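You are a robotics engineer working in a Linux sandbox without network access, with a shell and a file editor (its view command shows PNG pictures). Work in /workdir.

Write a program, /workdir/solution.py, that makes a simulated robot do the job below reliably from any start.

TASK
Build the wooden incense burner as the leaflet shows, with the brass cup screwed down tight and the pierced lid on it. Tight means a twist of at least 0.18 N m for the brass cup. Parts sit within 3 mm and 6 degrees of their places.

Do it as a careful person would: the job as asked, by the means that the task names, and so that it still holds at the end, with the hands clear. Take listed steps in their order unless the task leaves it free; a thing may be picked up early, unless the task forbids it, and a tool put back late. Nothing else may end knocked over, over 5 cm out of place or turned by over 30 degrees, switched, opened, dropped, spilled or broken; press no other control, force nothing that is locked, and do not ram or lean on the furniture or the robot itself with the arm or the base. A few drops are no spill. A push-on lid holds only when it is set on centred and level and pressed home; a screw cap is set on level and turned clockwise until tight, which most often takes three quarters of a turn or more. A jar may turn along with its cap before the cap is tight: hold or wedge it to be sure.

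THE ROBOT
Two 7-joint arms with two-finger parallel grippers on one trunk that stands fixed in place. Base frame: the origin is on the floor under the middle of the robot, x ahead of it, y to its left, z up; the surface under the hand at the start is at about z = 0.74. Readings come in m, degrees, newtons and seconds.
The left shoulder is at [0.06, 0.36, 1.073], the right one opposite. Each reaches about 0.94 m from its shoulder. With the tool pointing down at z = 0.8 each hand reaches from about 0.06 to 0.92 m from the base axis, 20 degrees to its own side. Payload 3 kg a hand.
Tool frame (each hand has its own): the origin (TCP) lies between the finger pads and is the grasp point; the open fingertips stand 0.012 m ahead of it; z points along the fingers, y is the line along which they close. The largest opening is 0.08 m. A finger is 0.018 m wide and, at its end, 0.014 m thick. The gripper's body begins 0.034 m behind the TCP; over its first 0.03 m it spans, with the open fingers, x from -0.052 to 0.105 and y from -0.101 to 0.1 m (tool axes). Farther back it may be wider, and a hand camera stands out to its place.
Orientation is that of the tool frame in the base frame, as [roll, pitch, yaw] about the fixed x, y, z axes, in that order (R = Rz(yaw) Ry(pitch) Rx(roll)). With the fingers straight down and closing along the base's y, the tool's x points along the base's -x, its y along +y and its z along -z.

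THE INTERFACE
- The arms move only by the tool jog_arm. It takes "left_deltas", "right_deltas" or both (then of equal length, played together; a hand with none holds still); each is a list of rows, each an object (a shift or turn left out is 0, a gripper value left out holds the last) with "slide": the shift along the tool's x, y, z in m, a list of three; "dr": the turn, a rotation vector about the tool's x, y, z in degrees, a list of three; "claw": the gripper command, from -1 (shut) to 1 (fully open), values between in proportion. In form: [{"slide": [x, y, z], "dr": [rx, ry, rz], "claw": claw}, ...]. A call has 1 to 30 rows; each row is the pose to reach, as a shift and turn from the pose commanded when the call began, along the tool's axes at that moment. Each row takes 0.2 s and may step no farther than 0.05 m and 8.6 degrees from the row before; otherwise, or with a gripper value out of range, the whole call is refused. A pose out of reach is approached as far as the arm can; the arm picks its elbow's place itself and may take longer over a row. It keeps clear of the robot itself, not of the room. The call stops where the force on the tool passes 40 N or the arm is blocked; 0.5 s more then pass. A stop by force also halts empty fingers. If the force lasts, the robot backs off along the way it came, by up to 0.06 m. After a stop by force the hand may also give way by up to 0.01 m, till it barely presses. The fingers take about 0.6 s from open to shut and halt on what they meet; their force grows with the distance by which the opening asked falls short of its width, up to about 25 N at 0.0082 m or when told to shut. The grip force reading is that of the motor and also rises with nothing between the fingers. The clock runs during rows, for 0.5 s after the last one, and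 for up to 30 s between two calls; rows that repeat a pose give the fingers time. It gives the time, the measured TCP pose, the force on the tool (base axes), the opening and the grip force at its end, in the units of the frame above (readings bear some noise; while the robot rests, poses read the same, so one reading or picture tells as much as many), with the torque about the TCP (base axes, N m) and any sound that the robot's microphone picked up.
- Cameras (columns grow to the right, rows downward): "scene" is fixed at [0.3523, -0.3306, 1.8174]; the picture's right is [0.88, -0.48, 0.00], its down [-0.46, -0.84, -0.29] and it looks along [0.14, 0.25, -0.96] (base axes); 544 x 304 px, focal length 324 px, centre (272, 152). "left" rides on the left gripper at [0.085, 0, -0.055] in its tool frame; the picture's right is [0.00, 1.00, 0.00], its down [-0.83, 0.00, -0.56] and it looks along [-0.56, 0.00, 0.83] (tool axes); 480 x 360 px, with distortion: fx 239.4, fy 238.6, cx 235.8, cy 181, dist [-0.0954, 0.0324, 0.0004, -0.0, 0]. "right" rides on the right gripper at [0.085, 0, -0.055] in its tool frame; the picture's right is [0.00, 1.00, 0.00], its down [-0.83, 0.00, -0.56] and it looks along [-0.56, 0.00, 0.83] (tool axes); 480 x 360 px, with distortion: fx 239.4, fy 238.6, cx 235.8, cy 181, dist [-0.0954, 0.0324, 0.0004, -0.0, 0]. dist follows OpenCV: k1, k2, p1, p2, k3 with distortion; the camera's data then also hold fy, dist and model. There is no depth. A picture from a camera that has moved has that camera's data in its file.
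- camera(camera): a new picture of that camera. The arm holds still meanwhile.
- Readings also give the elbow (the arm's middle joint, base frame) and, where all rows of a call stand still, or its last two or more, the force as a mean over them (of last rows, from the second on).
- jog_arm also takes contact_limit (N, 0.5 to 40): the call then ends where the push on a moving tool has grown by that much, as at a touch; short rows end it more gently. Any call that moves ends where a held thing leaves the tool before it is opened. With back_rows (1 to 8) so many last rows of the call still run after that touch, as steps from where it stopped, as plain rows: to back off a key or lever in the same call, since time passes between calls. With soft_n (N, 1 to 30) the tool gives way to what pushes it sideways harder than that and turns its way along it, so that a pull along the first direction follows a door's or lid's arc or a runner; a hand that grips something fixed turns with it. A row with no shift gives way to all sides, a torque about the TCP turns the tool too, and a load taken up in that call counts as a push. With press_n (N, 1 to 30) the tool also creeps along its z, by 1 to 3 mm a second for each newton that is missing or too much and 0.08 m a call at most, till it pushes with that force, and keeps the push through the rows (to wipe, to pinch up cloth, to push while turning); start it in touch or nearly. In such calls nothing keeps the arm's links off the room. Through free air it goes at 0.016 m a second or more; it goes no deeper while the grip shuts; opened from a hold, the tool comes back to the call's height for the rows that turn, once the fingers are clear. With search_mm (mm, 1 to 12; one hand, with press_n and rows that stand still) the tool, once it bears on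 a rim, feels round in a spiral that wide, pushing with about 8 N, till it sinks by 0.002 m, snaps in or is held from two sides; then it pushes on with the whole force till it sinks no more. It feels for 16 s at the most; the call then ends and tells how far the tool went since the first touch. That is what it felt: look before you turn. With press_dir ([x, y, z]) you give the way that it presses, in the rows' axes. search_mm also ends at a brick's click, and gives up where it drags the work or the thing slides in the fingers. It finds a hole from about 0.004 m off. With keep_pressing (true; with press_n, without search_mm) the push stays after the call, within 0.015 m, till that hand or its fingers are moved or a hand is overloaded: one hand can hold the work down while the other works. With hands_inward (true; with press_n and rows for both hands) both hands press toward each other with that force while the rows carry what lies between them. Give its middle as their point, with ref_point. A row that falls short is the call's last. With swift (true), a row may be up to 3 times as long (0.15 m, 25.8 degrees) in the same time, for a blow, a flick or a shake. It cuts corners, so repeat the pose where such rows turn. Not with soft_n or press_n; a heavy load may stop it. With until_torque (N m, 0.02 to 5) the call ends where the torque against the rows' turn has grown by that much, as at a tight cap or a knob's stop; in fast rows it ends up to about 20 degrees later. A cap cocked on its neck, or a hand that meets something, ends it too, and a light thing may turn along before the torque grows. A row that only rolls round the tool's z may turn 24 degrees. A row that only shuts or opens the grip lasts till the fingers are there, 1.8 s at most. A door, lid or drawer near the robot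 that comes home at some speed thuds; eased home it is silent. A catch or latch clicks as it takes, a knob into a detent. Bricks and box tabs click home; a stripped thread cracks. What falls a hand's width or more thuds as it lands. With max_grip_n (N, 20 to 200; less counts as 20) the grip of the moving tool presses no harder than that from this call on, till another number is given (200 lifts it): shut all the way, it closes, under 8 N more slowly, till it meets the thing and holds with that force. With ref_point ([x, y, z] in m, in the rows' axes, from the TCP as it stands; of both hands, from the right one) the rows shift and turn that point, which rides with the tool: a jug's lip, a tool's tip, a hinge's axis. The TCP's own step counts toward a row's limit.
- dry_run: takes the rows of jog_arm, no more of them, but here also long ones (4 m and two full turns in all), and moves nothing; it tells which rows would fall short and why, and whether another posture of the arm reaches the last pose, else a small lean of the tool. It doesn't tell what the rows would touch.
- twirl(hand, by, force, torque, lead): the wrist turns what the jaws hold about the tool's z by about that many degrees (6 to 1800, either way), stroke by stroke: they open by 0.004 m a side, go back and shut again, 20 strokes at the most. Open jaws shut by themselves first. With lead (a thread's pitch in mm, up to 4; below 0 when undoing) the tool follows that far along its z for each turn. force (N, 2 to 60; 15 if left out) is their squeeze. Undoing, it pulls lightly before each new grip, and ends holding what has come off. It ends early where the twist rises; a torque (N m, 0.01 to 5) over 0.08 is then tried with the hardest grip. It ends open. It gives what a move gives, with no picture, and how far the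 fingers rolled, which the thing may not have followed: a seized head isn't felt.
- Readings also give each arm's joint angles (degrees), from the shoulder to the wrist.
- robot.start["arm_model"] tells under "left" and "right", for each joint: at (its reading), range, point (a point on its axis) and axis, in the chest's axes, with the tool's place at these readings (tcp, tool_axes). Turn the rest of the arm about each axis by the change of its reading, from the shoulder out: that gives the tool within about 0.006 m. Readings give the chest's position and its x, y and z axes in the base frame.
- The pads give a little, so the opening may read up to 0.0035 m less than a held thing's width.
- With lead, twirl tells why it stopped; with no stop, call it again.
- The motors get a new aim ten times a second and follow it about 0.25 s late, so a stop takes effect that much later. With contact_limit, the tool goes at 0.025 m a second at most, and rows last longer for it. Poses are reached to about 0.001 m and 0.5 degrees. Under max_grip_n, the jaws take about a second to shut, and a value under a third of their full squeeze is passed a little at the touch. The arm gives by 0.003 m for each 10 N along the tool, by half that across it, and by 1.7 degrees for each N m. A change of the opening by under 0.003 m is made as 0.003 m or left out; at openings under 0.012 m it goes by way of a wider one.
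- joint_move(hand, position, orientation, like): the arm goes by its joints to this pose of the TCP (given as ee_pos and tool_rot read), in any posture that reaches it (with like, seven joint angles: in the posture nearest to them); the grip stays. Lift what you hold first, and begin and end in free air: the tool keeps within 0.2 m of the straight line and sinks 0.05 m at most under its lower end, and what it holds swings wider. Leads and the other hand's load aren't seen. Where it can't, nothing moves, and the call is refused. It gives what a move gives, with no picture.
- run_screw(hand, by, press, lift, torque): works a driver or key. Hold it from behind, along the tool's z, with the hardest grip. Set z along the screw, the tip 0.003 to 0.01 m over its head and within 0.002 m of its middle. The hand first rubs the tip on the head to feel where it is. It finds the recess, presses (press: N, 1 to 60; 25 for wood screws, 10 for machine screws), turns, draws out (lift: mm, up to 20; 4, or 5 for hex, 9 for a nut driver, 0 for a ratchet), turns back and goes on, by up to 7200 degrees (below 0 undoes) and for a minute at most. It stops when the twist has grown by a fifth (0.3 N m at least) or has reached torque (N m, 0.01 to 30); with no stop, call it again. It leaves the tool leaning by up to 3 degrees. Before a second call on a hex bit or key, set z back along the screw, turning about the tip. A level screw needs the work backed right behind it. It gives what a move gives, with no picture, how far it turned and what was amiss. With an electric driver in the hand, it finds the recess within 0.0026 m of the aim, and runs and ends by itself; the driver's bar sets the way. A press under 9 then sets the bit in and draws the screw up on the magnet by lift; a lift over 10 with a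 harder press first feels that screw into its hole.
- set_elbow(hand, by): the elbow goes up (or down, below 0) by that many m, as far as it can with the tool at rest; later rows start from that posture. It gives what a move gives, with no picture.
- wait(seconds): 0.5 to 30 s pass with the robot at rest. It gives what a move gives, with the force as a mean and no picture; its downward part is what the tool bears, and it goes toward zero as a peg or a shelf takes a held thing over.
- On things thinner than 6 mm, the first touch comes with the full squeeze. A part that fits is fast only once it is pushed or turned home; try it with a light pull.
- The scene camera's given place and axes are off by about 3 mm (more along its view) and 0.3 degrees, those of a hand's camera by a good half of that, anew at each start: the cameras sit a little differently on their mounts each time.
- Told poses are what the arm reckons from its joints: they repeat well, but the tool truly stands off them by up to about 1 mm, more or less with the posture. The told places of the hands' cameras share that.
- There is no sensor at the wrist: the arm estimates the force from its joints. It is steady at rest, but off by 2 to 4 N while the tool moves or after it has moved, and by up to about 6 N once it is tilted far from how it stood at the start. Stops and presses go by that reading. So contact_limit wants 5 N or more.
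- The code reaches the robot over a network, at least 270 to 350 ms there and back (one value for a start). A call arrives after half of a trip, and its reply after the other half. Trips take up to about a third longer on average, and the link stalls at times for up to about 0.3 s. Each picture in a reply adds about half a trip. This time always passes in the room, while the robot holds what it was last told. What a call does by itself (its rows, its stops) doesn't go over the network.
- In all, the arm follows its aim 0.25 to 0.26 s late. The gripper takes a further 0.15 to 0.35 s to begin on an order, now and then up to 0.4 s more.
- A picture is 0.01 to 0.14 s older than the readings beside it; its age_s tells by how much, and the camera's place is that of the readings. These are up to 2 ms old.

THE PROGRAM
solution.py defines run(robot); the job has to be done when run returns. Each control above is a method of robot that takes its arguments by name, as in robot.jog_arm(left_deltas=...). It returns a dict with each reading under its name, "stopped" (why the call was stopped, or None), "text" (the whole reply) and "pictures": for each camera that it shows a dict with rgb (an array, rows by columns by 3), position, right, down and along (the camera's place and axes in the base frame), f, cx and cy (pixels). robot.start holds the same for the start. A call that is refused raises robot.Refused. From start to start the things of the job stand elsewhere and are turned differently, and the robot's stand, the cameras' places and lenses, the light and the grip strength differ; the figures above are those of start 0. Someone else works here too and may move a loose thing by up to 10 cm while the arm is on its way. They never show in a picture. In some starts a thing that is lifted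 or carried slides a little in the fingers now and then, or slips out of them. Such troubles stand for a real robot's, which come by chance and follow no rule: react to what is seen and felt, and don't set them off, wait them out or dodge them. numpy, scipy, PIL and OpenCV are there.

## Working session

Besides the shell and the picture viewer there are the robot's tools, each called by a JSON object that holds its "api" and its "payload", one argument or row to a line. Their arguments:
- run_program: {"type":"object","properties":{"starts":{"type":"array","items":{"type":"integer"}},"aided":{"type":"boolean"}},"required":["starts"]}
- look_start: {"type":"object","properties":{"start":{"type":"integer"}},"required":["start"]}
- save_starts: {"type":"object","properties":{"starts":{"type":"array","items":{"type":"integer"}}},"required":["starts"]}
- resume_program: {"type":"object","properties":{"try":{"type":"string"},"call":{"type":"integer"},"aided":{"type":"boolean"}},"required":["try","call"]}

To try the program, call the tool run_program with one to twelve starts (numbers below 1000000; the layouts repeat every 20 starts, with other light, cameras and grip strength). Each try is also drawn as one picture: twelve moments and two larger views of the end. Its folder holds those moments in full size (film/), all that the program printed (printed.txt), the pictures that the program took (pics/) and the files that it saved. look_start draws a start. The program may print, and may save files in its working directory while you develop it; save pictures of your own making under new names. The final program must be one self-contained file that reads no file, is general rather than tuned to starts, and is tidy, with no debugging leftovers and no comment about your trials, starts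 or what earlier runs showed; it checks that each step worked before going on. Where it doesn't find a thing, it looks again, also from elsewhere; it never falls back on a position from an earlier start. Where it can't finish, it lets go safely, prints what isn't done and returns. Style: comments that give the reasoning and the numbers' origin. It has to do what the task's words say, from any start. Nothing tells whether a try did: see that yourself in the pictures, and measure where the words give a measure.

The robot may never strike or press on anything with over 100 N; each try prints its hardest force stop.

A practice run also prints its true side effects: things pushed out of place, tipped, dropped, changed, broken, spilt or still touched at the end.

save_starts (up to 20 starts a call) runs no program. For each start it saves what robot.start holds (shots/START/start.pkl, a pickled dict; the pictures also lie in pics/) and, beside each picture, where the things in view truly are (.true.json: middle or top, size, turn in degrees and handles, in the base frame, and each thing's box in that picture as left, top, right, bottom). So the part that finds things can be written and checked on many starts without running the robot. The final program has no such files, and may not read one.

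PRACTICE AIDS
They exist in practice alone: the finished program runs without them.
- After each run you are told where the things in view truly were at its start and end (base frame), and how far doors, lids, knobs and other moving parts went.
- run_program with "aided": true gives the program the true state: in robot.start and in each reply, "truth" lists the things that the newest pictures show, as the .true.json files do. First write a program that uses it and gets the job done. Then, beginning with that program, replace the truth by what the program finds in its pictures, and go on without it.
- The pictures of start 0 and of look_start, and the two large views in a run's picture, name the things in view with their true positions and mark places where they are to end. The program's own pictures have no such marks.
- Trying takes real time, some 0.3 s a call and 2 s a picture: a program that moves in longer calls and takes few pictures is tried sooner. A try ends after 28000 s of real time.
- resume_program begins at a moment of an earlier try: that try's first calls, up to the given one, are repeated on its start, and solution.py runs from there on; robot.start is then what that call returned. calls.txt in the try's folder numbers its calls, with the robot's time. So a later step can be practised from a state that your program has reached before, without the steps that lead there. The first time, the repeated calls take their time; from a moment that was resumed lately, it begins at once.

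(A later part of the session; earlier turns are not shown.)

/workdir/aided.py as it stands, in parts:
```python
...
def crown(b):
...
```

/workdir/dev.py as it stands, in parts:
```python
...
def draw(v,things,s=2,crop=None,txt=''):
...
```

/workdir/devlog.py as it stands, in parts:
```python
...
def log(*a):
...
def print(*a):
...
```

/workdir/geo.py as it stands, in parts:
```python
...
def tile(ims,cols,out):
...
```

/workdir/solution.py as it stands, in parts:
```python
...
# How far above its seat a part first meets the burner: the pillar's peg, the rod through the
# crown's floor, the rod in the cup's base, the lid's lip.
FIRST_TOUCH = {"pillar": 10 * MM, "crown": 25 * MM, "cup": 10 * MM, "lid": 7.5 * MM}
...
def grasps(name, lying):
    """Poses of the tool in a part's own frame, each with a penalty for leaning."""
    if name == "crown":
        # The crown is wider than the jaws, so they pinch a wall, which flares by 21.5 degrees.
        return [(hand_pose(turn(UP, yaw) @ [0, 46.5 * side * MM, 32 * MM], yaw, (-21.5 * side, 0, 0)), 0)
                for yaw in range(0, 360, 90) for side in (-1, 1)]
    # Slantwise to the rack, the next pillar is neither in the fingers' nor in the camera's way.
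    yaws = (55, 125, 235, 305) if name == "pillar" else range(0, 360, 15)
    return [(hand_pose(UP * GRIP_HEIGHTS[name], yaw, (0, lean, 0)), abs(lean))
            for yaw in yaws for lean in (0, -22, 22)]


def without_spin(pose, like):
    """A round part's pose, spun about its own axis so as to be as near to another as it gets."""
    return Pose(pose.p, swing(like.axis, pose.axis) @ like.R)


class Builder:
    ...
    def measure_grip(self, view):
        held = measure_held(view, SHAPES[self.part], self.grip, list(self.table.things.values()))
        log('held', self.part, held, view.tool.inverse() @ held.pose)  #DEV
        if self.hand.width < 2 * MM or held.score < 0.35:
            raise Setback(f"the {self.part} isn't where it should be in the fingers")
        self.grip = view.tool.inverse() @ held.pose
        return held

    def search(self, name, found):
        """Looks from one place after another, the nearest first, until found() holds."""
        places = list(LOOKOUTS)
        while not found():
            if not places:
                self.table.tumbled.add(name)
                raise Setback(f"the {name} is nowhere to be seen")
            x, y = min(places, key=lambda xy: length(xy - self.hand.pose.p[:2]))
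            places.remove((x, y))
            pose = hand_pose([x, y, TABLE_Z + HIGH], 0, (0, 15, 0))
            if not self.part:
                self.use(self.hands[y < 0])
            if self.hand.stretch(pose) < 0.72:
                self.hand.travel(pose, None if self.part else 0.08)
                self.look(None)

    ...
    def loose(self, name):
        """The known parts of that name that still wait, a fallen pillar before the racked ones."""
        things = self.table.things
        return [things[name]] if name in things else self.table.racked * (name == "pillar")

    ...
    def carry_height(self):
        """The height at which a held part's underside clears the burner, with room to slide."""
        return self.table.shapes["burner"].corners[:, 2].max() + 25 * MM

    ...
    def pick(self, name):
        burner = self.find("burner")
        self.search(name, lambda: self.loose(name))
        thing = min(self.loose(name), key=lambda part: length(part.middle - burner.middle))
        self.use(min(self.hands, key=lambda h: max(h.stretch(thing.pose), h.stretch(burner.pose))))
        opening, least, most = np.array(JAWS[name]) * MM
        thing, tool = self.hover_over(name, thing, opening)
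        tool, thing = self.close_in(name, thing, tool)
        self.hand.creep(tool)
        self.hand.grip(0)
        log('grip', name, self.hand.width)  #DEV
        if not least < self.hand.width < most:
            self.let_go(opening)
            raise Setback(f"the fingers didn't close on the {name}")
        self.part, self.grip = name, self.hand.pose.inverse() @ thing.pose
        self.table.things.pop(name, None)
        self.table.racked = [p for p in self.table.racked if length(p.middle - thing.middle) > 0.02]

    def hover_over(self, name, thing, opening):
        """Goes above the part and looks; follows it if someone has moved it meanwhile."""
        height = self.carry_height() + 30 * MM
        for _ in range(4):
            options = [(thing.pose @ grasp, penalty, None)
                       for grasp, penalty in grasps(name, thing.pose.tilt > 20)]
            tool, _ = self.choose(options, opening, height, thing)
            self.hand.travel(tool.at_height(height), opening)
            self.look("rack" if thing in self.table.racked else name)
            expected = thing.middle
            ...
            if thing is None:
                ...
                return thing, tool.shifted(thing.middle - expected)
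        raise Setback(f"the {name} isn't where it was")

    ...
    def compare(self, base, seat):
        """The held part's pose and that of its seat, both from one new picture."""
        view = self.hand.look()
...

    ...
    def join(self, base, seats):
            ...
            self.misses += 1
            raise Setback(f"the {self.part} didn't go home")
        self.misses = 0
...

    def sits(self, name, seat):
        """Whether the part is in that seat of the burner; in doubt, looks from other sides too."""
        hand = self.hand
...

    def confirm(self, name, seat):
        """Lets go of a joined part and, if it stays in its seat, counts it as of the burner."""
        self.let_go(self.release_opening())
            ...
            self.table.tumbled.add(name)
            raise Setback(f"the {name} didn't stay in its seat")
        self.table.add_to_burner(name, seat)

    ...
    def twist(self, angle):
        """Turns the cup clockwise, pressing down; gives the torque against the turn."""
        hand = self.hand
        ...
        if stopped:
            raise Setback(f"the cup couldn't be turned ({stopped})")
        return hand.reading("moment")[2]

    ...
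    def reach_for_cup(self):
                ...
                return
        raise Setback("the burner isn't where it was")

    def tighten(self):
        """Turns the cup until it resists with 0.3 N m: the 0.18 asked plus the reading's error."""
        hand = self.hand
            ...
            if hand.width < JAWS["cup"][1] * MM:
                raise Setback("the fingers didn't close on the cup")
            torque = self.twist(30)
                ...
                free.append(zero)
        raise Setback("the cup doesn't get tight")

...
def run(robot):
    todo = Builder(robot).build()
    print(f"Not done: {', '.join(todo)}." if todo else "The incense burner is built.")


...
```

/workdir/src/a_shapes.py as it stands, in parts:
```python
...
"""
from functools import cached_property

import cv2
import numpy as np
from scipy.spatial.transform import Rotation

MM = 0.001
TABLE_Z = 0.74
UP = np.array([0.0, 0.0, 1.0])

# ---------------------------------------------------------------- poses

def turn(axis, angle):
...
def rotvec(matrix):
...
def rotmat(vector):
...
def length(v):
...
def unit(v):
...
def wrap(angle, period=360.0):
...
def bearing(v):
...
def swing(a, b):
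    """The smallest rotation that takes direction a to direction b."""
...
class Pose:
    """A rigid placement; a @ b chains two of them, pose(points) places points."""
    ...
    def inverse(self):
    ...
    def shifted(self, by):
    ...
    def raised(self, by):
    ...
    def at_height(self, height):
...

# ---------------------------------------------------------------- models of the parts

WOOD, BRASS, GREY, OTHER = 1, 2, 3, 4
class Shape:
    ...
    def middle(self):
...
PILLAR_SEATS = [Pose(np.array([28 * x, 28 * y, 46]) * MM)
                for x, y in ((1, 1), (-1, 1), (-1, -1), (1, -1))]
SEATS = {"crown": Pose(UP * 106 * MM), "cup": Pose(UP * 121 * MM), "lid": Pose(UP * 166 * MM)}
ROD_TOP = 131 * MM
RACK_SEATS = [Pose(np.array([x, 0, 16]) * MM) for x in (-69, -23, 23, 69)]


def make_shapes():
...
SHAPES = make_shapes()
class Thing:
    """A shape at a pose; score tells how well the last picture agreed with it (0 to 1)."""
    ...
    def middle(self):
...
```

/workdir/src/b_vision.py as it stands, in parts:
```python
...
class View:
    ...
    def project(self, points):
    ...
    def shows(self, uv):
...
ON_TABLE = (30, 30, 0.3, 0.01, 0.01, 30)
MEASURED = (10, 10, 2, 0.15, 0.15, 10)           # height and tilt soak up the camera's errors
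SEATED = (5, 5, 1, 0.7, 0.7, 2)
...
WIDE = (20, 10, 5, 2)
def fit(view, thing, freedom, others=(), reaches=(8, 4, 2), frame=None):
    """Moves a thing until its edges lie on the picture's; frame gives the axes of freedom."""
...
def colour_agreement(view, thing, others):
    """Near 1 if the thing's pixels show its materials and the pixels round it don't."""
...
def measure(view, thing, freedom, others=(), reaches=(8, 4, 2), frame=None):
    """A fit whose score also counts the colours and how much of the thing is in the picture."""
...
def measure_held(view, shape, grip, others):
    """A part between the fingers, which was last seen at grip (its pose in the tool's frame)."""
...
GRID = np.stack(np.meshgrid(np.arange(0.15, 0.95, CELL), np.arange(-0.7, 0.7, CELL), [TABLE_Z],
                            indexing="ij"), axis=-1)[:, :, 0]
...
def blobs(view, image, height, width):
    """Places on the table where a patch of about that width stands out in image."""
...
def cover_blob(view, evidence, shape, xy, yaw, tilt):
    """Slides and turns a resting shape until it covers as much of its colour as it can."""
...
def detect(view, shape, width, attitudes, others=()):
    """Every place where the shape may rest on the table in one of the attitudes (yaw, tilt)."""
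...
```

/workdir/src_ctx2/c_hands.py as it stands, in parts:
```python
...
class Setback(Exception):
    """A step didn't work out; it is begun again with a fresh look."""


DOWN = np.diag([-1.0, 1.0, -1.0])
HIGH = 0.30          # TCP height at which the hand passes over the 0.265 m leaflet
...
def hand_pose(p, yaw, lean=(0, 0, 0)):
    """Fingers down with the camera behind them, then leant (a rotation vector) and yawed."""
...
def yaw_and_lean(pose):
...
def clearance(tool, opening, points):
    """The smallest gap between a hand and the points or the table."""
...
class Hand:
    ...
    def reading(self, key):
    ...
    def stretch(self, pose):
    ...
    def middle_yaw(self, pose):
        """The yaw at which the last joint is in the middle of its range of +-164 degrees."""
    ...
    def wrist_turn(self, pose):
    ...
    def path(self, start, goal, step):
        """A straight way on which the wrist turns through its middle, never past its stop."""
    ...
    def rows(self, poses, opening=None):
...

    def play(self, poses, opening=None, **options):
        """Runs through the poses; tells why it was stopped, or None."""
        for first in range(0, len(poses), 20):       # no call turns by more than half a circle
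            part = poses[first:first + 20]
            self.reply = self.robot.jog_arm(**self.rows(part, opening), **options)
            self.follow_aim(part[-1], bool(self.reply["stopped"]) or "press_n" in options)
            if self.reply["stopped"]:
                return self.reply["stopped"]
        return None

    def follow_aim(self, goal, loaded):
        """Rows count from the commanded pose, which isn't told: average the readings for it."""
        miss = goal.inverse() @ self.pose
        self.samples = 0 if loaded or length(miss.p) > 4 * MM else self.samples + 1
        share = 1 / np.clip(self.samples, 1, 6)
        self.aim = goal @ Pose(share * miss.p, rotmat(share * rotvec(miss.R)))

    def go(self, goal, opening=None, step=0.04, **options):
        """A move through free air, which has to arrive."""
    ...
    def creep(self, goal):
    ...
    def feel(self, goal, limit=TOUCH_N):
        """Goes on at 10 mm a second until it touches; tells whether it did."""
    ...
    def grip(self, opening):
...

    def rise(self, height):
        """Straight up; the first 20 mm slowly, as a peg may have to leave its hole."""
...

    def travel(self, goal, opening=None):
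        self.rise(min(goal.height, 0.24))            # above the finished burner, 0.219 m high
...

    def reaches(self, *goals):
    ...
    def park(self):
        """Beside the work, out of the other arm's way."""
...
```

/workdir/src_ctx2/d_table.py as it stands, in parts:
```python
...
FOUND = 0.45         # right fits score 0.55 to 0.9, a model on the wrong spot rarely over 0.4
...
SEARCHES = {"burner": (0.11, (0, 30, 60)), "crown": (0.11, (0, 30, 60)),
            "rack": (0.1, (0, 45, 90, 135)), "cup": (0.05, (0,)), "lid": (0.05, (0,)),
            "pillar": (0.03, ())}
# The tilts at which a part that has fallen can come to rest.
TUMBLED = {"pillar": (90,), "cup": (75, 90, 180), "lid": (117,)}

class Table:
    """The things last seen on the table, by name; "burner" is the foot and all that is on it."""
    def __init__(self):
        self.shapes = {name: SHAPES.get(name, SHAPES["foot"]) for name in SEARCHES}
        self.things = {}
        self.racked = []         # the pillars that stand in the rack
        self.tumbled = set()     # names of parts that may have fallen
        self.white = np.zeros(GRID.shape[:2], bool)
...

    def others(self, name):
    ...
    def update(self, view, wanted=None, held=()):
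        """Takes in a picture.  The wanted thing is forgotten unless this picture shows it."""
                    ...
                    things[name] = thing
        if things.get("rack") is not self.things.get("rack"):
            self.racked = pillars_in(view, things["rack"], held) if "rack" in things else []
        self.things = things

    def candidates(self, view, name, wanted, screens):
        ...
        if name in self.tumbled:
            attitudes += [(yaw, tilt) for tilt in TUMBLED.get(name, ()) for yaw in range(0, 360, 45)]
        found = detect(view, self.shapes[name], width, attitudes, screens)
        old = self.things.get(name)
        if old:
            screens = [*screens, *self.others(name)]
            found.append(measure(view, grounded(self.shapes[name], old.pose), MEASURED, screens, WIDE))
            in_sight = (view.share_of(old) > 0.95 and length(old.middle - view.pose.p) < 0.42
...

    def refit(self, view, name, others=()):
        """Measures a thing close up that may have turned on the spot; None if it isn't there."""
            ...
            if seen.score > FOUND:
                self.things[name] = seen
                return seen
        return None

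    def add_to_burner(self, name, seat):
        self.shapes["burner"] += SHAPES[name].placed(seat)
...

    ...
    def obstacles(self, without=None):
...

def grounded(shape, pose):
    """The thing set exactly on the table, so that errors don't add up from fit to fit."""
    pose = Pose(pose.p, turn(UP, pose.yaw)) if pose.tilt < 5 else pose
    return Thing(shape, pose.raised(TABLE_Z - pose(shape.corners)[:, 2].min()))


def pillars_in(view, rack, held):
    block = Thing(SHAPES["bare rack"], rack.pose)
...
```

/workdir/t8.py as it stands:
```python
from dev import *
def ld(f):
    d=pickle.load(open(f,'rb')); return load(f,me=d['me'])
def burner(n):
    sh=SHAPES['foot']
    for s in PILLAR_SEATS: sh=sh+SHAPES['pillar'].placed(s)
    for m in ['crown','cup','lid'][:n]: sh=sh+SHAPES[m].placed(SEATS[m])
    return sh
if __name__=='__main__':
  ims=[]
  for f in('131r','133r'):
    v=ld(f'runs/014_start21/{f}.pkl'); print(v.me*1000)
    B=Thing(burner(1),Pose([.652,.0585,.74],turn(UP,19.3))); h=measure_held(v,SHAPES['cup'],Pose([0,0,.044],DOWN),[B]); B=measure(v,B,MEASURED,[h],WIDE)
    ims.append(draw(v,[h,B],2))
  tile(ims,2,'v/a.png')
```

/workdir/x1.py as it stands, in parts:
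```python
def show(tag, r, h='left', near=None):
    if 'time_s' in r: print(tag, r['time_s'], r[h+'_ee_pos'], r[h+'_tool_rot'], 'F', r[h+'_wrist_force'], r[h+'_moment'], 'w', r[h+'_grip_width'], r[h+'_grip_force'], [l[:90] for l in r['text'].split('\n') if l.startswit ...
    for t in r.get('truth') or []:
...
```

```bash
cd /workdir && python - <<'E'
p='src/c_hands.py'; s=open(p).read()
s=s.replace('''    """A step didn't work out; it is begun again with a fresh look."""

''','''    """A step didn't work out; it is begun again, with a fresh look and a fresh grip."""


class Moved(Setback):
    """A thing isn't where it was seen last; what the hand holds is still held well."""

''')
a=s.index('    def play('); b=s.index('    def follow_aim')
s=s[:a]+'''    def play(self, poses, opening=None, **options):
        """Runs through the poses; tells why it was stopped, or None."""
        for first in range(0, len(poses), 20):       # no call turns by more than half a circle
            part = poses[first:first + 20]
            try:
                self.reply = self.robot.jog_arm(**self.rows(part, opening), **options)
            except self.robot.Refused as refusal:
                raise Setback(f"a move was refused ({refusal})") from refusal
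            self.aim, stopped = part[-1], self.reply["stopped"]
            if stopped:
                break
        self.follow_aim(bool(stopped) or "press_n" in options)
        if stopped and "left the tool" in stopped:
            raise Setback("the part slipped out of the fingers")
        return stopped

'''+s[b:]
s=s.replace('''    def follow_aim(self, goal, loaded):''','''    def follow_aim(self, loaded):''').replace('''        miss = goal.inverse() @ self.pose
''','''        miss = self.aim.inverse() @ self.pose
''').replace('''self.aim = goal @ Pose(share''','''self.aim = self.aim @ Pose(share''')
a=s.index('    def rise('); b=s.index('    def travel')
s=s[:a]+'''    def rise(self, height, aside=(0, 0, 0)):
        """The first 20 mm straight up and slowly, as a peg may have to leave its hole."""
        start = self.aim
        if height > start.height + 5 * MM:
            clear = start.at_height(min(height, start.height + 20 * MM))
            top = start.at_height(height).shifted(aside)
            if self.play(self.path(start, clear, 5 * MM) + self.path(clear, top, 0.03)):
                raise Setback(f"the {self.name} hand is caught")

'''+s[b:]
open(p,'w').write(s)

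p='src/d_table.py'; s=open(p).read()
s=s.replace('''TUMBLED = {"pillar": (90,), "cup": (75, 90, 180), "lid": (117,)}''','''TUMBLED = {"pillar": (0, 90), "cup": (71, 90), "lid": (117,)}''')
s=s.replace('''        if things.get("rack") is not self.things.get("rack"):
            self.racked = pillars_in(view, things["rack"], held) if "rack" in things else []
        self.things = things
''','''        # From afar some pillars are missed, so they are only counted anew for a reason.
        rack, before = things.get("rack"), self.things.get("rack")
        if not rack:
            self.racked = []
        elif wanted == "rack" or not self.racked or length(rack.middle - before.middle) > 8 * MM:
            self.racked = pillars_in(view, rack, held)
        self.things = things
        self.last_seen.update(things)
''')
s=s.replace('''        self.things = {}
        self.racked''','''        self.things = {}
        self.last_seen = {}      # also holds the things that have since been lost from sight
        self.racked''')
s=s.replace('''            attitudes += [(yaw, tilt) for tilt in TUMBLED.get(name, ()) for yaw in range(0, 360, 45)]
        found = detect(view, self.shapes[name], width, attitudes, screens)
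''','''            attitudes += [(yaw, tilt) for tilt in TUMBLED.get(name, ())
                          for yaw in range(0, 360 if tilt else 1, 45)]
        found = detect(view, self.shapes[name], width, attitudes, screens)
        if name == "burner" and name in self.last_seen:
            found = [self.right_way_round(view, thing, screens) for thing in found[:3]]
''')
s=s.replace('''    def refit(''','''    def right_way_round(self, view, burner, screens):
        """Of the square foot's four turns: where its pillars show, or else nearest the last."""
        turns = [measure(view, Thing(burner.shape, burner.pose @ Pose(R=turn(UP, angle))),
                         MEASURED, screens, (4, 2)) for angle in (0, 90, 180, 270)]
        yaw = self.last_seen["burner"].pose.yaw
        return max(turns, key=lambda thing: thing.score - abs(wrap(thing.pose.yaw - yaw)) / 2000)

    def refit(''')
s=s.replace('''                self.things[name] = seen
''','''                self.things[name] = self.last_seen[name] = seen
''')
s=s.replace('''

def grounded(''','''
    def free_spots(self):
        """Places on the paint, 40 mm apart, with nothing else within 0.11 m."""
        bare = cv2.blur(self.paint.astype(np.float32), (31, 31)) > 0.75
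        spots = GRID[::8, ::8][bare[::8, ::8]]
        return spots[KDTree(self.obstacles()[:, :2]).query(spots[:, :2])[0] > 0.11]


def grounded(''')
open(p,'w').write(s)
p='src/a_shapes.py'; s=open(p).read()
s=s.replace('''from functools import cached_property
''','''from collections import namedtuple
from functools import cached_property
''').replace('''from scipy.spatial.transform''','''from scipy.spatial import KDTree
from scipy.spatial.transform''')
s=s.replace('''ROD_TOP = 131 * MM
''','')
s=s.replace('''RACK_SEATS = [Pose(np.array([x, 0, 16]) * MM) for x in (-69, -23, 23, 69)]
''','''RACK_SEATS = [Pose(np.array([x, 0, 16]) * MM) for x in (-69, -23, 23, 69)]
END_OVER_END = Pose(UP * 70 * MM, turn([1, 0, 0], 180))      # a pillar is the same both ways up
''')
open(p,'w').write(s)
E
cat > src/e_build.py <<'E'
# ---------------------------------------------------------------- ways to grip

# Height and width of the pillar's upper collar, of the cup's wall above the crown's rim and
# of the lid's knob.
HOLDS = {"pillar": (56 * MM, 17 * MM), "cup": (44 * MM, 53 * MM), "lid": (44 * MM, 15 * MM)}
# Tilts from which a part that is let go on the table still falls back upright.
RIGHTS_ITSELF = {"pillar": (0,), "crown": (0,), "cup": (0, 15), "lid": (0, 20, 38)}
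LYING = 40           # degrees of tilt

# A pose of the tool with the jaws' opening on the way there, how unwelcome it is, and the
# width that the jaws should find or the seat that the part should get to.
Option = namedtuple("Option", "tool opening penalty width seat", defaults=(0, 0, None))


def grasp(tool, width, penalty):
    return Option(tool, min(width + 20 * MM, 0.08), penalty, width)


def grasps(name, pose):
    if name == "crown":
        # The crown is wider than the jaws, so they pinch a wall, which flares by 21.5 degrees.
        return [grasp(pose @ hand_pose(turn(UP, yaw) @ [0, 46.5 * side * MM, 32 * MM], yaw,
                                       (-21.5 * side, 0, 0)), 8 * MM, 0)
                for yaw in range(0, 360, 90) for side in (-1, 1)]
    if pose.tilt > LYING:
        return lying_grasps(name, pose)
    height, width = HOLDS[name]
    # Slantwise to the rack, the next pillar is neither in the fingers' nor in the camera's way.
    yaws = (55, 125, 235, 305) if name == "pillar" and pose.height > 0.01 else range(0, 360, 15)
    return [grasp(pose @ hand_pose(UP * height, yaw, (0, lean, 0)), width, abs(lean))
            for yaw in yaws for lean in (0, -22, 22)]


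def lying_grasps(name, pose):
    """A hand that leans toward a lying part's top can stand it up by leaning the other way.

    Where there is no room for that, a hand from straight above can at least fetch it out.
    """
    def over(point, yaw, lean):
        tool = hand_pose(point, yaw, (0, lean, 0))
        lowest = abs(tool.R[2]) @ [9, 0, 10] * MM        # the corner of a fingertip
        return tool.at_height(max(tool.height, lowest + 1.5 * MM))

    height, width = HOLDS[name]
    found = []
    for end in (pose, pose @ END_OVER_END) if name == "pillar" else (pose,):
        yaw, point = bearing(end.axis), end(UP * height)
        found += [grasp(over(point, yaw + turned_by, lean), width, penalty)
                  for turned_by, lean, penalty in ((0, 45, 0), (0, 0, 40), (180, 0, 40))]
        if name == "pillar":                             # by its ends, if it lies along a thing
            found += [grasp(over(end([0, aside * MM, 35 * MM]), yaw + 90, 0), 70 * MM, 60)
                      for aside in (-4, 4)]
    return found


def without_spin(pose, like):
    """A round part's pose, spun about its own axis so as to be as near to another as it gets."""
    return Pose(pose.p, swing(like.axis, pose.axis) @ like.R)


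# ---------------------------------------------------------------- building

# How far above its seat a part first meets the burner: the pillar's peg, the rod through the
# crown's floor, the rod in the cup's base, the lid's lip.
FIRST_TOUCH = {"pillar": 10 * MM, "crown": 25 * MM, "cup": 10 * MM, "lid": 7.5 * MM}
THREAD = 4 * MM          # the cup rests this far above its seat until it is turned
CUP_OPENING = 63 * MM    # any wider, and a finger beside the mounted cup meets the crown
HOLD_DOWN_N = 9          # so pressed, the burner only turns along at 0.5 N m; unpressed at 0.2
# Hand positions from which the cameras, tipped 15 degrees downward, cover the table.
LOOKOUTS = [(0.45, -0.33), (0.47, -0.08), (0.47, 0.18), (0.62, -0.45), (0.62, -0.2),
            (0.6, 0.05), (0.62, 0.38), (0.38, 0.35), (0.38, -0.2)]


class Builder:
    def __init__(self, robot):
        self.hands = [Hand(robot, "left"), Hand(robot, "right")]
        self.hand = self.hands[1]    # one hand works at a time
        self.table = Table()
        self.holes = list(PILLAR_SEATS)
        self.part = None             # name of the part in the fingers
        self.grip = None             # its pose in the tool's frame
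        self.misses = 0              # how often it has failed to go home

    def use(self, hand):
        self.hands[hand is self.hands[0]].park()
        self.hand = hand

    # ------------------------------------------------------------ looking

    def look(self, wanted=None):
        view = self.hand.look()
        self.table.update(view, wanted, [self.measure_grip(view)] if self.part else [])

    def measure_grip(self, view):
        held = measure_held(view, SHAPES[self.part], self.grip, list(self.table.things.values()))
        log('held', self.part, held, view.tool.inverse() @ held.pose)  #DEV
        if self.hand.width < 2 * MM or held.score < 0.3:
            raise Setback(f"the {self.part} isn't where it should be in the fingers")
        self.grip = view.tool.inverse() @ held.pose
        return held

    def search(self, name, found):
        """Looks from one place after another, the nearest first, until found() holds."""
        places = list(LOOKOUTS)
        if name == "pillar" and "rack" in self.table.things:
            places.append(tuple(self.table.things["rack"].middle[:2]))
        while not found():
            if not places:
                self.table.tumbled.add(name)
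                raise Moved(f"the {name} is nowhere to be seen")
            x, y = min(places, key=lambda xy: length(xy - self.hand.pose.p[:2]))
            places.remove((x, y))
            pose = hand_pose([x, y, TABLE_Z + HIGH], 0, (0, 15, 0))
            if not self.part:
                self.use(self.hands[int(y < 0)])
            if self.hand.stretch(pose) < 0.72:
                self.hand.travel(pose, None if self.part else 0.08)
                self.look()

    def find(self, name):
        self.search(name, lambda: name in self.table.things)
        return self.table.things[name]

    def loose(self, name):
        """The known parts of that name that still wait, a fallen pillar before the racked ones."""
        things = self.table.things
        return [things[name]] if name in things else self.table.racked * (name == "pillar")

    # ------------------------------------------------------------ choosing the hand's pose

    def carry_height(self):
        """The height at which a held part's underside clears the burner, with room to slide."""
        return self.table.shapes["burner"].corners[:, 2].max() + 25 * MM

    def choose(self, options, height, without=None):
        """The roomiest option that the hand can get to, down from that height; or None."""
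        points = self.table.obstacles(without)
        ranked = []
        for option in options:
            wrist = self.hand.wrist_turn(option.tool)
            gap = room(option, points) if abs(wrist) < 135 else 0
            if gap > 0:
                # 20 mm of room is plenty; beyond that the wrist's comfort decides.
                cost = option.penalty + abs(wrist - 25 * self.hand.side) / 25 - min(gap / MM, 20)
                ranked.append((cost, option))
        for cost, option in sorted(ranked, key=lambda entry: entry[0])[:40]:
            if self.hand.reaches(option.tool.at_height(height), option.tool):
                log('choose', self.hand.name, round(cost, 1), round(self.hand.wrist_turn(option.tool)), option.tool, len(ranked))  #DEV
                return option
        log('no choice', self.hand.name, len(options), len(ranked))  #DEV
        return None

    # ------------------------------------------------------------ picking up, setting down

    def fetch(self, name):
        """Takes a part; one that doesn't stand upright is first stood on the table."""
        for _ in range(4):
            if self.pick(name).pose.tilt < 2:
                return
            self.set_down()
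        raise Setback(f"the {name} won't stand")

    def pick(self, name):
        """Grips a part and lifts it; gives the part as it stood."""
        burner = self.find("burner")
        self.search(name, lambda: self.loose(name))
        thing = min(self.loose(name), key=lambda part: length(part.middle - burner.middle))
        thing, option = self.hover_over(name, thing, burner)
        racked = thing in self.table.racked
        thing, option = self.close_in(name, thing, option)
        hand = self.hand
        hand.creep(option.tool)
        hand.grip(0)
        log('grip', name, hand.width, hand.pose.inverse() @ thing.pose)  #DEV
        if not -7 * MM < hand.width - option.width < 2 * MM:         # the pads give
            self.let_go(option.opening)
            self.table.tumbled.add(name)
            raise Setback(f"the fingers didn't close on the {name}")
        self.part, self.grip = name, hand.pose.inverse() @ thing.pose
        if name == "pillar" and self.grip.inverse().p[2] < 35 * MM:
            self.grip = self.grip @ END_OVER_END
        self.table.things.pop(name, None)
        self.table.racked = [p for p in self.table.racked if length(p.middle - thing.middle) > 0.02]
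        # Away from over the rack, where a falling pillar would knock the others about.
        hand.rise(self.carry_height() + 55 * MM, (-0.05 * racked, 0, 0))
        return thing

    def hover_over(self, name, thing, burner):
        """Goes above the part and looks; follows it if someone has moved it meanwhile."""
        height = self.carry_height() + 30 * MM
        for _ in range(4):
            option = self.choose_grasp(name, thing, burner, height)
            self.hand.travel(option.tool.at_height(height), option.opening)
            self.look("rack" if thing in self.table.racked else name)
            expected = thing.middle
            thing = min(self.loose(name), key=lambda p: length(p.middle - expected), default=None)
            if thing is None:
                break
            shift = (thing.middle - expected) * [1, 1, 0]
            option = option._replace(tool=option.tool.shifted(shift))
            if length(shift) < 8 * MM and room(option, self.table.obstacles(thing)) > 0:
                return thing, option
        raise Moved(f"the {name} isn't where it was")

    def choose_grasp(self, name, thing, burner, height):
        """Best with the hand that reaches both the part and the burner with ease."""
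        for hand in sorted(self.hands,
                           key=lambda hand: max(hand.stretch(thing.pose), hand.stretch(burner.pose))):
            self.use(hand)
            option = self.choose(grasps(name, thing.pose), height, thing)
            if option:
                return option
        self.table.things.pop(name, None)
        raise Setback(f"neither hand has a free way to the {name}")

    def close_in(self, name, thing, option):
        """A last look from 35 mm before the grip; gives the part and the grip as seen there."""
        self.hand.go(backed(option.tool, 70 * MM))
        self.hand.creep(backed(option.tool, 35 * MM))
        seen = self.table.close_up(self.hand.look(), name, thing)
        log('close', name, seen)  #DEV
        if seen.score < FOUND or length(seen.middle - thing.middle) > 8 * MM:
            raise Moved(f"the {name} isn't where it was")

        def change(other):
            step = option.tool.inverse() @ other.tool
            return length(step.p) / MM + length(rotvec(step.R))

        nearest = min(grasps(name, seen.pose), key=change)
        if change(nearest) > 25:
            raise Moved(f"the {name} has turned")
        self.hand.go(backed(nearest.tool, 30 * MM))
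        return seen, nearest

    def release_opening(self):
        return min(self.hand.width + 11 * MM, 0.08)

    def let_go(self, opening):
        self.part = None
        self.hand.grip(opening)
        self.hand.go(backed(self.hand.aim, 40 * MM), step=10 * MM)

    def ways_to_set_down(self):
        """Upright, or tilted no more than it recovers from; failing that, with the hand upright."""
        hand = self.hand
        burner = self.table.last_seen["burner"].pose
        builder = min(self.hands, key=lambda other: other.stretch(burner))
        spots = [spot for spot in self.table.free_spots()
                 if all(0.33 < one.stretch(Pose(spot)) < 0.7 for one in (hand, builder))]
        lean = yaw_and_lean(self.grip.inverse())[1]
        leans = [(lean - unit(lean) * min(slack, length(lean)), slack)
                 for slack in RIGHTS_ITSELF[self.part]]
        leans += [((0, 0, 0), 100)] * int(length(lean) > LYING)
        corners = self.grip(SHAPES[self.part].corners)
        for spot in sorted(spots, key=lambda spot: length(spot - hand.pose.p))[:16:2]:
            for yaw in range(0, 360, 30):
                for lean, penalty in leans:
                    tool = hand_pose(spot, yaw, lean)
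                    tool = tool.raised(TABLE_Z - tool(corners)[:, 2].min())
                    # Leaning outward, away from the shoulder, is what the wrist does best.
                    outward = tool.axis @ unit((spot - hand.shoulder) * [1, 1, 0])
                    way = length((spot - hand.pose.p)[:2])
                    yield Option(tool, self.release_opening(), penalty - 20 * outward + 20 * way)

    def set_down(self):
        """Puts the held part on a free spot of the table and looks how it stands."""
        hand, name = self.hand, self.part
        height = self.carry_height() + 55 * MM
        hand.rise(height)
        option = self.choose(list(self.ways_to_set_down()), height)
        if not option:
            raise Setback(f"there is no room to set the {name} down")
        hand.go(option.tool.at_height(height), step=0.03)
        hand.go(option.tool.raised(30 * MM))             # it may have slid down by that much
        hand.feel(option.tool.raised(-1.5 * MM), 8)
        log('down', hand.pose, hand.reading('wrist_force'), hand.reply['stopped'])  #DEV
        self.table.tumbled.add(name)
        self.let_go(option.opening)
        hand.travel(hand_pose(option.tool.at_height(height).p, yaw_and_lean(option.tool)[0]))
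        self.look(name)

    # ------------------------------------------------------------ joining

    def hover_at(self, seat):
        """Carries the part over a seat and looks; gives the seat, turned as suits the hand."""
        yaws = range(0, 360, 90) if self.part == "crown" else np.arange(22.5, 360, 45)
        seats = [seat @ Pose(R=turn(UP, yaw)) for yaw in yaws]
        if self.part != "crown":
            self.grip = without_spin(self.grip, Pose(R=DOWN))
        for _ in range(4):
            hold = self.grip.inverse()
            height = self.carry_height() + hold.p[2]
            self.hand.rise(height)
            pose = self.find("burner").pose
            option = self.choose([Option(pose @ seat @ hold, self.release_opening(), seat=seat)
                                  for seat in seats], height)
            if not option:
                raise Setback(f"held like this, the {self.part} can't be brought to its seat")
            self.hand.go(option.tool.at_height(height), step=0.03)
            self.look("burner")
            if "burner" in self.table.things:
                moved = (pose @ seat).inverse() @ self.table.things["burner"].pose @ seat
                slid = length(self.grip.inverse().p - hold.p)
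                if length(moved.p) < 8 * MM and abs(wrap(moved.yaw)) < 5 and slid < 5 * MM:
                    return option.seat
        raise Moved("the burner isn't where it was")

    def compare(self, seat):
        """The held part's pose and that of its seat, both from one new picture."""
        view = self.hand.look()
        held = self.measure_grip(view)
        seen = self.table.refit(view, "burner", [held])
        if not seen:
            raise Moved("the burner isn't where it was")
        # The burner stands level, whatever slight tilt its fit has taken on.
        goal = Pose((seen.pose @ seat).p, turn(UP, seen.pose.yaw) @ seat.R)
        log('compare', seen, 'off', ((held.pose.p - goal.p) @ view.tool.R / MM).round(1))  #DEV
        return held.pose, goal if self.part == "crown" else without_spin(goal, held.pose)

    def align(self, seat):
        """Centres the part 5 mm above its first touch; gives the way down to its seat."""
        gap = FIRST_TOUCH[self.part] + 5 * MM
        self.hand.creep((self.table.things["burner"].pose @ seat).raised(gap) @ self.grip.inverse())
        # After a miss, aim 0.8 mm aside, another way each time, in case the picture misleads.
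        aside = turn(UP, 137 * self.misses)[0] * 0.8 * MM * (self.misses > 1)
        for _ in range(6):
            held, goal = self.compare(seat)
            shift, angles = goal.raised(gap).p + aside - held.p, rotvec(goal.R @ held.R.T)
            if length(shift[:2]) < 0.6 * MM and length(angles) < 0.7:
                return gap - shift[2]
            if length(shift[:2]) > 12 * MM:
                raise Moved("the burner isn't where it was")
            # The joints stick by about 0.5 mm and then overshoot, so go only most of the way.
            nudge = Pose(held.p + 0.8 * shift, rotmat(0.8 * angles) @ held.R) @ held.inverse()
            self.hand.go(nudge @ self.hand.aim, step=5 * MM)
        return gap - 0.2 * shift[2]

    def join(self, seat):
        """Sets the held part into its seat and sees that it is home; keeps hold of it."""
        hand = self.hand
        seat = self.hover_at(seat)
        way = self.align(seat)
        before = self.grip
        hand.feel(hand.aim.raised(-way - 3 * MM))    # 3 mm past the seat make a push of 10 N
        log('push', hand.reading('wrist_force'), hand.reply['stopped'])  #DEV
        held, goal = self.compare(seat)
        off = held.p - goal.p - UP * THREAD * (self.part == "cup")
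        if off[2] > 2.2 * MM or length(off[:2]) > 3 * MM or held.tilt > 4:
            self.misses += 1
            raise Setback(f"the {self.part} didn't go home")
        self.misses = 0
        # If the seat has drawn the part's lower end aside, the hand follows: a pillar that is
        # let go 2 degrees askew springs out of its hole.
        drawn = hand.aim.R @ (self.grip.p - before.p) * [1, 1, 0]
        if length(drawn) > 0.8 * MM:
            hand.go(hand.aim.shifted(drawn))
            self.compare(seat)  #DEV

    def sits(self, name, seat):
        """Whether the part is in that seat of the burner; in doubt, looks from other sides too."""
        hand = self.hand
        for turned_by in (None, 50 * hand.side, -10 * hand.side):
            if turned_by is not None:
                over = (self.table.things["burner"].pose @ seat).at_height(self.carry_height() + 0.07)
                hand.travel(hand_pose(over.p, hand.middle_yaw(over) + turned_by))
            view = hand.look()
            expected = Thing(SHAPES[name], self.table.things["burner"].pose @ seat)
            burner = self.table.refit(view, "burner", [expected])
            if burner:
                goal = burner.pose @ seat
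                part = fit(view, Thing(SHAPES[name], goal), SEATED, [burner])
                log('sits', name, burner, part, 'off', ((part.pose.p - goal.p) @ view.tool.R / MM).round(1))  #DEV
                if part.score > 0.4 and length(part.pose.p - goal.p) < 2.5 * MM:
                    return True
        return False

    def confirm(self, name, seat):
        """Lets go of a joined part and, if it stays in its seat, counts it as of the burner."""
        self.let_go(self.release_opening())
        if not self.sits(name, seat):
            self.table.tumbled.add(name)
            raise Setback(f"the {name} didn't stay in its seat")
        self.table.add_to_burner(name, seat)

    # ------------------------------------------------------------ screwing

    def twist(self, angle, axis):
        """Turns the cup clockwise, pressing down; gives the torque against the turn."""
        hand = self.hand
        steps = np.linspace(0, -angle, int(np.ceil(angle / 8)) + 1)[1:]
        poses = [Pose(axis, turn(UP, step)) @ hand.aim.shifted(-axis) for step in steps]
        stopped = hand.play(poses, press_n=HOLD_DOWN_N, press_dir=(-hand.aim.R[2]).tolist())
        if stopped:
            raise Setback(f"the cup couldn't be turned ({stopped})")
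        return hand.reading("moment")[2]

    def grip_mounted_cup(self):
        """Winds the wrist back for a stroke of 240 degrees, above the cup, and looks and grips."""
        def stroke_start():
            centre = self.find("burner").pose.at_height(SEATS["cup"].p[2] + 46 * MM)
            if self.hand.stretch(centre) > 0.72:
                self.use(min(self.hands, key=lambda hand: hand.stretch(centre)))
            return hand_pose(centre.p, self.hand.middle_yaw(centre) + 122)

        for _ in range(4):
            self.hand_over_cup(stroke_start())
            tool = stroke_start()
            if length((self.hand.pose.p - tool.p)[:2]) < 6 * MM:
                self.hand.go(tool.raised(28 * MM))
                self.hand.creep(tool)
                self.hand.grip(0)
                if abs(self.hand.width - HOLDS["cup"][1]) > 7 * MM:
                    raise Setback("the fingers didn't close on the cup")
                return tool
        raise Moved("the burner isn't where it was")

    def hand_over_cup(self, tool):
        self.hand.travel(tool.raised(45 * MM), CUP_OPENING)
        view = self.hand.look()
        cup = Thing(SHAPES["cup"], self.table.things["burner"].pose @ SEATS["cup"])
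        if not self.table.refit(view, "burner", [cup]):
            self.table.update(view, "burner")

    def tighten(self):
        """Turns the cup until it resists with 0.3 N m: the 0.18 asked plus the reading's error."""
        free = []        # the readings while it turns freely give the torque's zero
        for _ in range(12):                          # twice the thread's four turns
            start = self.grip_mounted_cup()
            hand = self.hand
            # A stroke ends early if the fingers slide down toward the crown.
            while hand.wrist_turn(hand.pose) > -95 and hand.pose.height > start.height - 4 * MM:
                torque = self.twist(30, hand.aim.p)
                log('tw', len(free), torque, hand.pose, hand.reading('wrist_force'))  #DEV
                # One reading is off by up to 0.15 N m, so the mean of eight has to bear it out.
                zero = np.median(free) if len(free) > 5 else 0.1
                if torque < zero + 0.22:
                    free.append(torque)
                elif np.mean([self.twist(2, hand.aim.p) for _ in range(8)]) > zero + 0.3:
                    self.confirm("cup", SEATS["cup"])
                    return
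            hand.grip(CUP_OPENING)
        raise Setback("the cup doesn't get tight")

    # ------------------------------------------------------------ the leaflet's steps

    def add(self, name):
        if not self.part:
            self.fetch(name)
        # The far holes first, so that no pillar stands between the camera and the next.
        pose = self.table.last_seen["burner"].pose
        seat = SEATS.get(name) or max(self.holes, key=lambda hole: self.hand.stretch(pose @ hole))
        self.join(seat)
        if name == "cup":
            self.part = None                         # once on its thread, it must not be lifted
            del self.table.shapes["cup"]
            self.twist(20, (self.hand.aim @ self.grip).p)
            self.let_go(CUP_OPENING)
            return
        self.confirm(name, seat)
        if name == "pillar":
            self.holes.remove(seat)

    def back_off(self, keep_hold):
        """After a setback: up and clear of everything, and what is held goes on the table."""
        hand = self.hand
        if self.part:
            hand.grip(0)
            if hand.width < 2 * MM:
                self.table.tumbled.add(self.part)
                self.part = None
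        if not self.part:
            hand.grip(self.release_opening())
        hand.rise(self.carry_height() + 60 * MM)
        if not self.part:
            self.look()
        elif not keep_hold:
            self.set_down()

    def insist(self, step, *arguments):
        """Tries a step until it works, six times at the most."""
        setback = None
        for _ in range(6):
            try:
                if setback:
                    self.back_off(isinstance(setback, Moved))
                step(*arguments)
                return True
            except Setback as reason:
                print(f"Setback: {reason}.")
                setback = reason
        return False

    def survey(self):
        self.search("whole kit", lambda: set(SEARCHES) - {"pillar"} <= set(self.table.things))

    def build(self):
        """Gives the steps that are not done."""
        steps = [(f"put on {name}", self.add, name)
                 for name in ["pillar"] * 4 + ["crown", "cup", "lid"]]
        steps.insert(-1, ("screw cup tight", self.tighten))
        self.insist(self.survey)
        while steps and self.insist(*steps[0][1:]):
            steps.pop(0)
        if steps:
            self.insist(self.back_off, False)
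        self.insist(self.hand.park)
        return [step[0] for step in steps]


def run(robot):
    todo = Builder(robot).build()
    print(f"Not done: {', '.join(todo)}." if todo else "The incense burner is built.")
E
python - <<'E'
p='src/e_build.py'; s=open(p).read()
s=s.replace('''def grasp(tool, width, penalty):''','''def backed(tool, by):
    return tool @ Pose(-UP * by)


def room(option, points):
    """The hand's least clearance at an option and on the way to it."""
    tool = option.tool
    way = [tool, backed(tool, 0.035), backed(tool, 0.07), tool.raised(0.04), tool.raised(0.09)]
    return min(clearance(pose, option.opening, points) for pose in way)


def grasp(tool, width, penalty):''')
open(p,'w').write(s)
p='src/d_table.py'; s=open(p).read()
s=s.replace('''    def add_to_burner(''','''    def close_up(self, view, name, thing):
        """Measures a loose part just before it is gripped."""
        if thing in self.racked:
            start = Thing(thing.shape, levelled(thing.pose).at_height(RACK_SEATS[0].p[2]))
            screens = [Thing(SHAPES["bare rack"], self.things["rack"].pose)]
        else:
            start, screens = grounded(thing.shape, thing.pose), self.others(name)
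        seen = measure(view, start, ON_TABLE, screens, WIDE)
        if name != "crown":
            seen.pose = without_spin(seen.pose, start.pose)
        return seen

    def add_to_burner(''')
a=s.index('def grounded('); b=s.index('def pillars_in')
s=s[:a]+'''def levelled(pose):
    """Exactly upright or exactly lying, if it is nearly so."""
    for tilt, axis in ((0, UP), (90, unit(pose.axis * [1, 1, 0]))):
        if abs(pose.tilt - tilt) < 3:
            return Pose(pose.p, swing(pose.axis, axis) @ pose.R)
    return pose


def grounded(shape, pose):
    """The thing set exactly on the table, so that errors don't add up from fit to fit."""
    pose = levelled(pose)
    return Thing(shape, pose.raised(TABLE_Z - pose(shape.corners)[:, 2].min()))


'''+s[b:]
open(p,'w').write(s)
# move without_spin to the poses
p='src/e_build.py'; s=open(p).read()
a=s.index('def without_spin'); b=s.index('# ------',a); w=s[a:b]; open(p,'w').write(s[:a]+s[b:])
p='src/a_shapes.py'; s=open(p).read(); a=s.index('# ---------------------------------------------------------------- models'); open(p,'w').write(s[:a]+w+s[a:])
E
cat > t15.py <<'E'
from t8 import *
# lying pillar detection on run pictures: t15.py dir from to
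T=Table(); T.tumbled.add('pillar')
for f in sorted(glob.glob(sys.argv[1]+'/*.pkl')):
    n=int(f.split('/')[-1][:3])
    if not int(sys.argv[2])<=n<=int(sys.argv[3]): continue
    v=ld(f); t=time.time()
    if v.tool.height<.15: continue
    T.things.pop('pillar',None); T.update(v); t=time.time()-t
    c=T.candidates(v,'pillar',True,[x for k,x in T.things.items() if k in('burner','crown','rack')])
    p=np.array([*map(float,sys.argv[4:6]),.749])
    print(n,'%.1fs'%t,'vis',v.shows(v.project(p)),'d %.2f'%length(p-v.pose.p),[(x.middle[:2].round(2).tolist(),round(x.pose.tilt),round(float(x.score),2)) for x in c[:3] if x.score>.2])
E
export OMP_NUM_THREADS=1 OPENBLAS_NUM_THREADS=1; python t15.py runs/018_start42 62 90 .541 .239
```

```text
66 0.8s vis True d 0.28 [([0.72, -0.16], 90, 0.24)]
71 0.7s vis True d 0.39 [([0.46, 0.63], 90, 0.22), ([0.46, 0.63], 90, 0.22), ([0.46, 0.63], 90, 0.21)]
73 1.0s vis True d 0.44 []
75 0.9s vis True d 0.40 [([0.54, 0.24], 90, 0.31), ([0.54, 0.24], 90, 0.29)]
77 0.9s vis True d 0.42 [([0.73, 0.01], 90, 0.57), ([0.73, 0.01], 90, 0.51)]
80 0.9s vis True d 0.50 []
82 1.0s vis True d 0.61 []
84 1.0s vis False d 0.69 []
86 0.8s vis False d 0.75 []
88 0.9s vis False d 0.57 []
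```

```bash
cd /workdir && R=runs/018_start42; python mont.py v/a.png 2 1.3 $R/066l.pkl $R/071l.pkl $R/075l.pkl $R/077l.pkl
```

```text
(no output)
```

View /workdir/v/a.png

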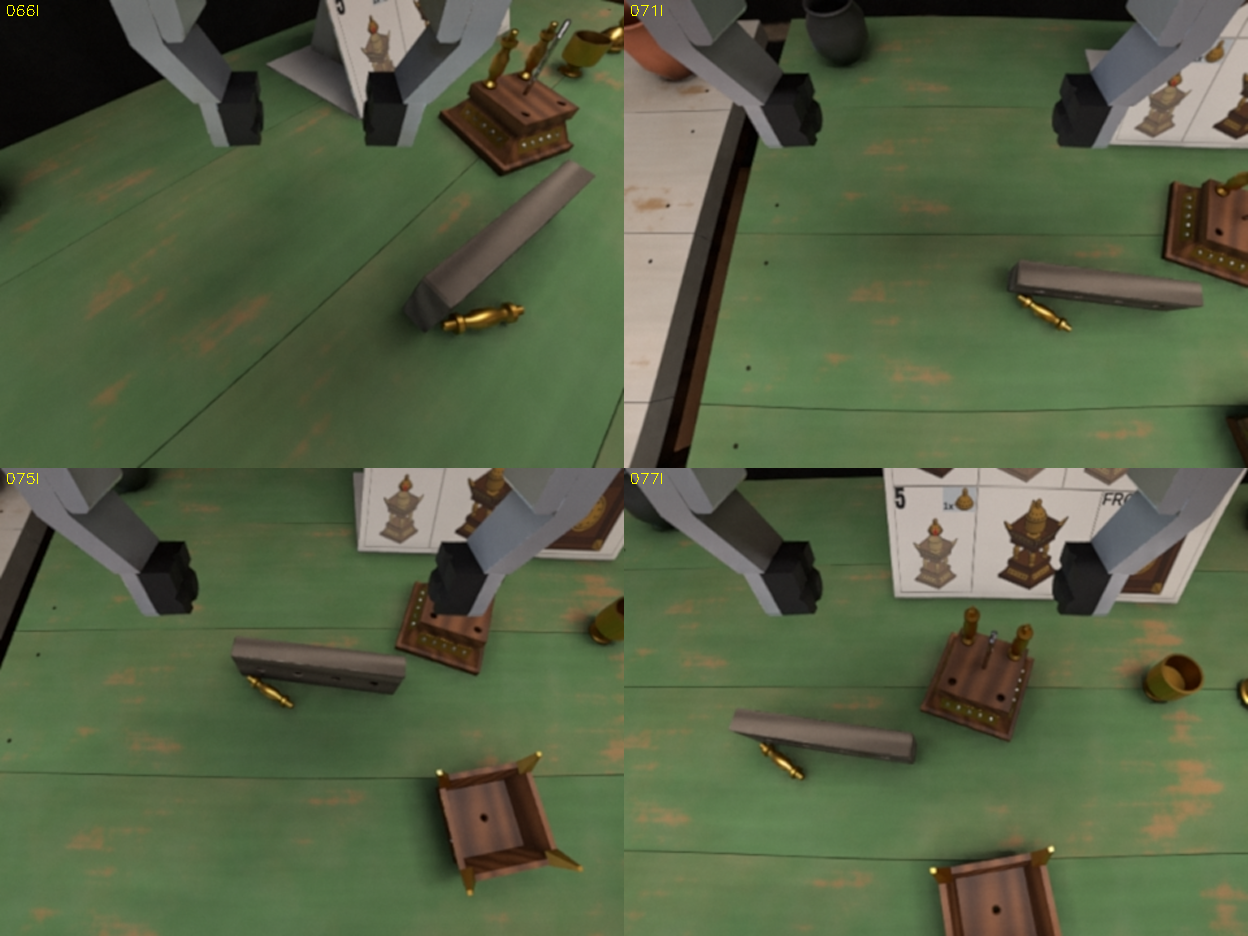

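```bash
cd /workdir && export OMP_NUM_THREADS=1 OPENBLAS_NUM_THREADS=1; cat > t16.py <<'E'
from t8 import *
ims=[]
for n in (66,71,75,77):
    v=ld(f'runs/018_start42/0{n}l.pkl'); S=SHAPES['pillar']; L=v.likeness[BRASS]
    for h,w in((.03,.03),(.01,.03),(.01,.02)):
        b=blobs(v,L,h,w); d=length(b-[.541,.239]); print(n,h,w,len(b),d.argmin(),d.min().round(3))
    xy=b[d.argmin()]
    cs=sorted([cover_blob(v,(L-.45)*v.free,S,xy,y,90) for y in range(0,180,45)],key=lambda c:-c[0]); print([round(c[0]) for c in cs])
    t=fit(v,Thing(S,cs[0][1]),ON_TABLE,[],(12,6)); u=fit(v,t,MEASURED,[],(4,2)); w=fit(v,Thing(S,cs[0][1]),MEASURED,[],(4,2))
    print(u.score,colour_agreement(v,u,[]),w.score,colour_agreement(v,w,[]))
    a=draw(v,[u],5,150); v.rgb=np.dstack([L*255]*3); ims+=[a,draw(v,[Thing(S,cs[0][1])],5,150)]
tile(ims,4,'v/a.png')
E
python t16.py
```

```text
66 0.03 0.03 14 7 0.006
66 0.01 0.03 16 5 0.007
66 0.01 0.02 20 6 0.018
[309, 242, 182, -52]
0.5318086484224135 1.0 0.49046831462548224 1.0
71 0.03 0.03 14 3 0.006
71 0.01 0.03 14 7 0.007
71 0.01 0.02 16 5 0.011
[62, 52, 35, -42]
0.24559779181801525 0.4791777531126552 0.33579781850545276 0.6239574331097898
75 0.03 0.03 12 3 0.006
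75 0.01 0.03 12 2 0.007
75 0.01 0.02 17 5 0.014
[96, 71, 60, -15]
0.24534937909862364 0.46283454175265326 0.30324268418170996 0.9614521457472452
77 0.03 0.03 15 7 0.004
77 0.01 0.03 15 7 0.014
77 0.01 0.02 19 3 0.014
[36, 30, 11, -51]
0.40654916350772163 0.6796574585826686 0.25876784511236217 0.5366893197465114
```

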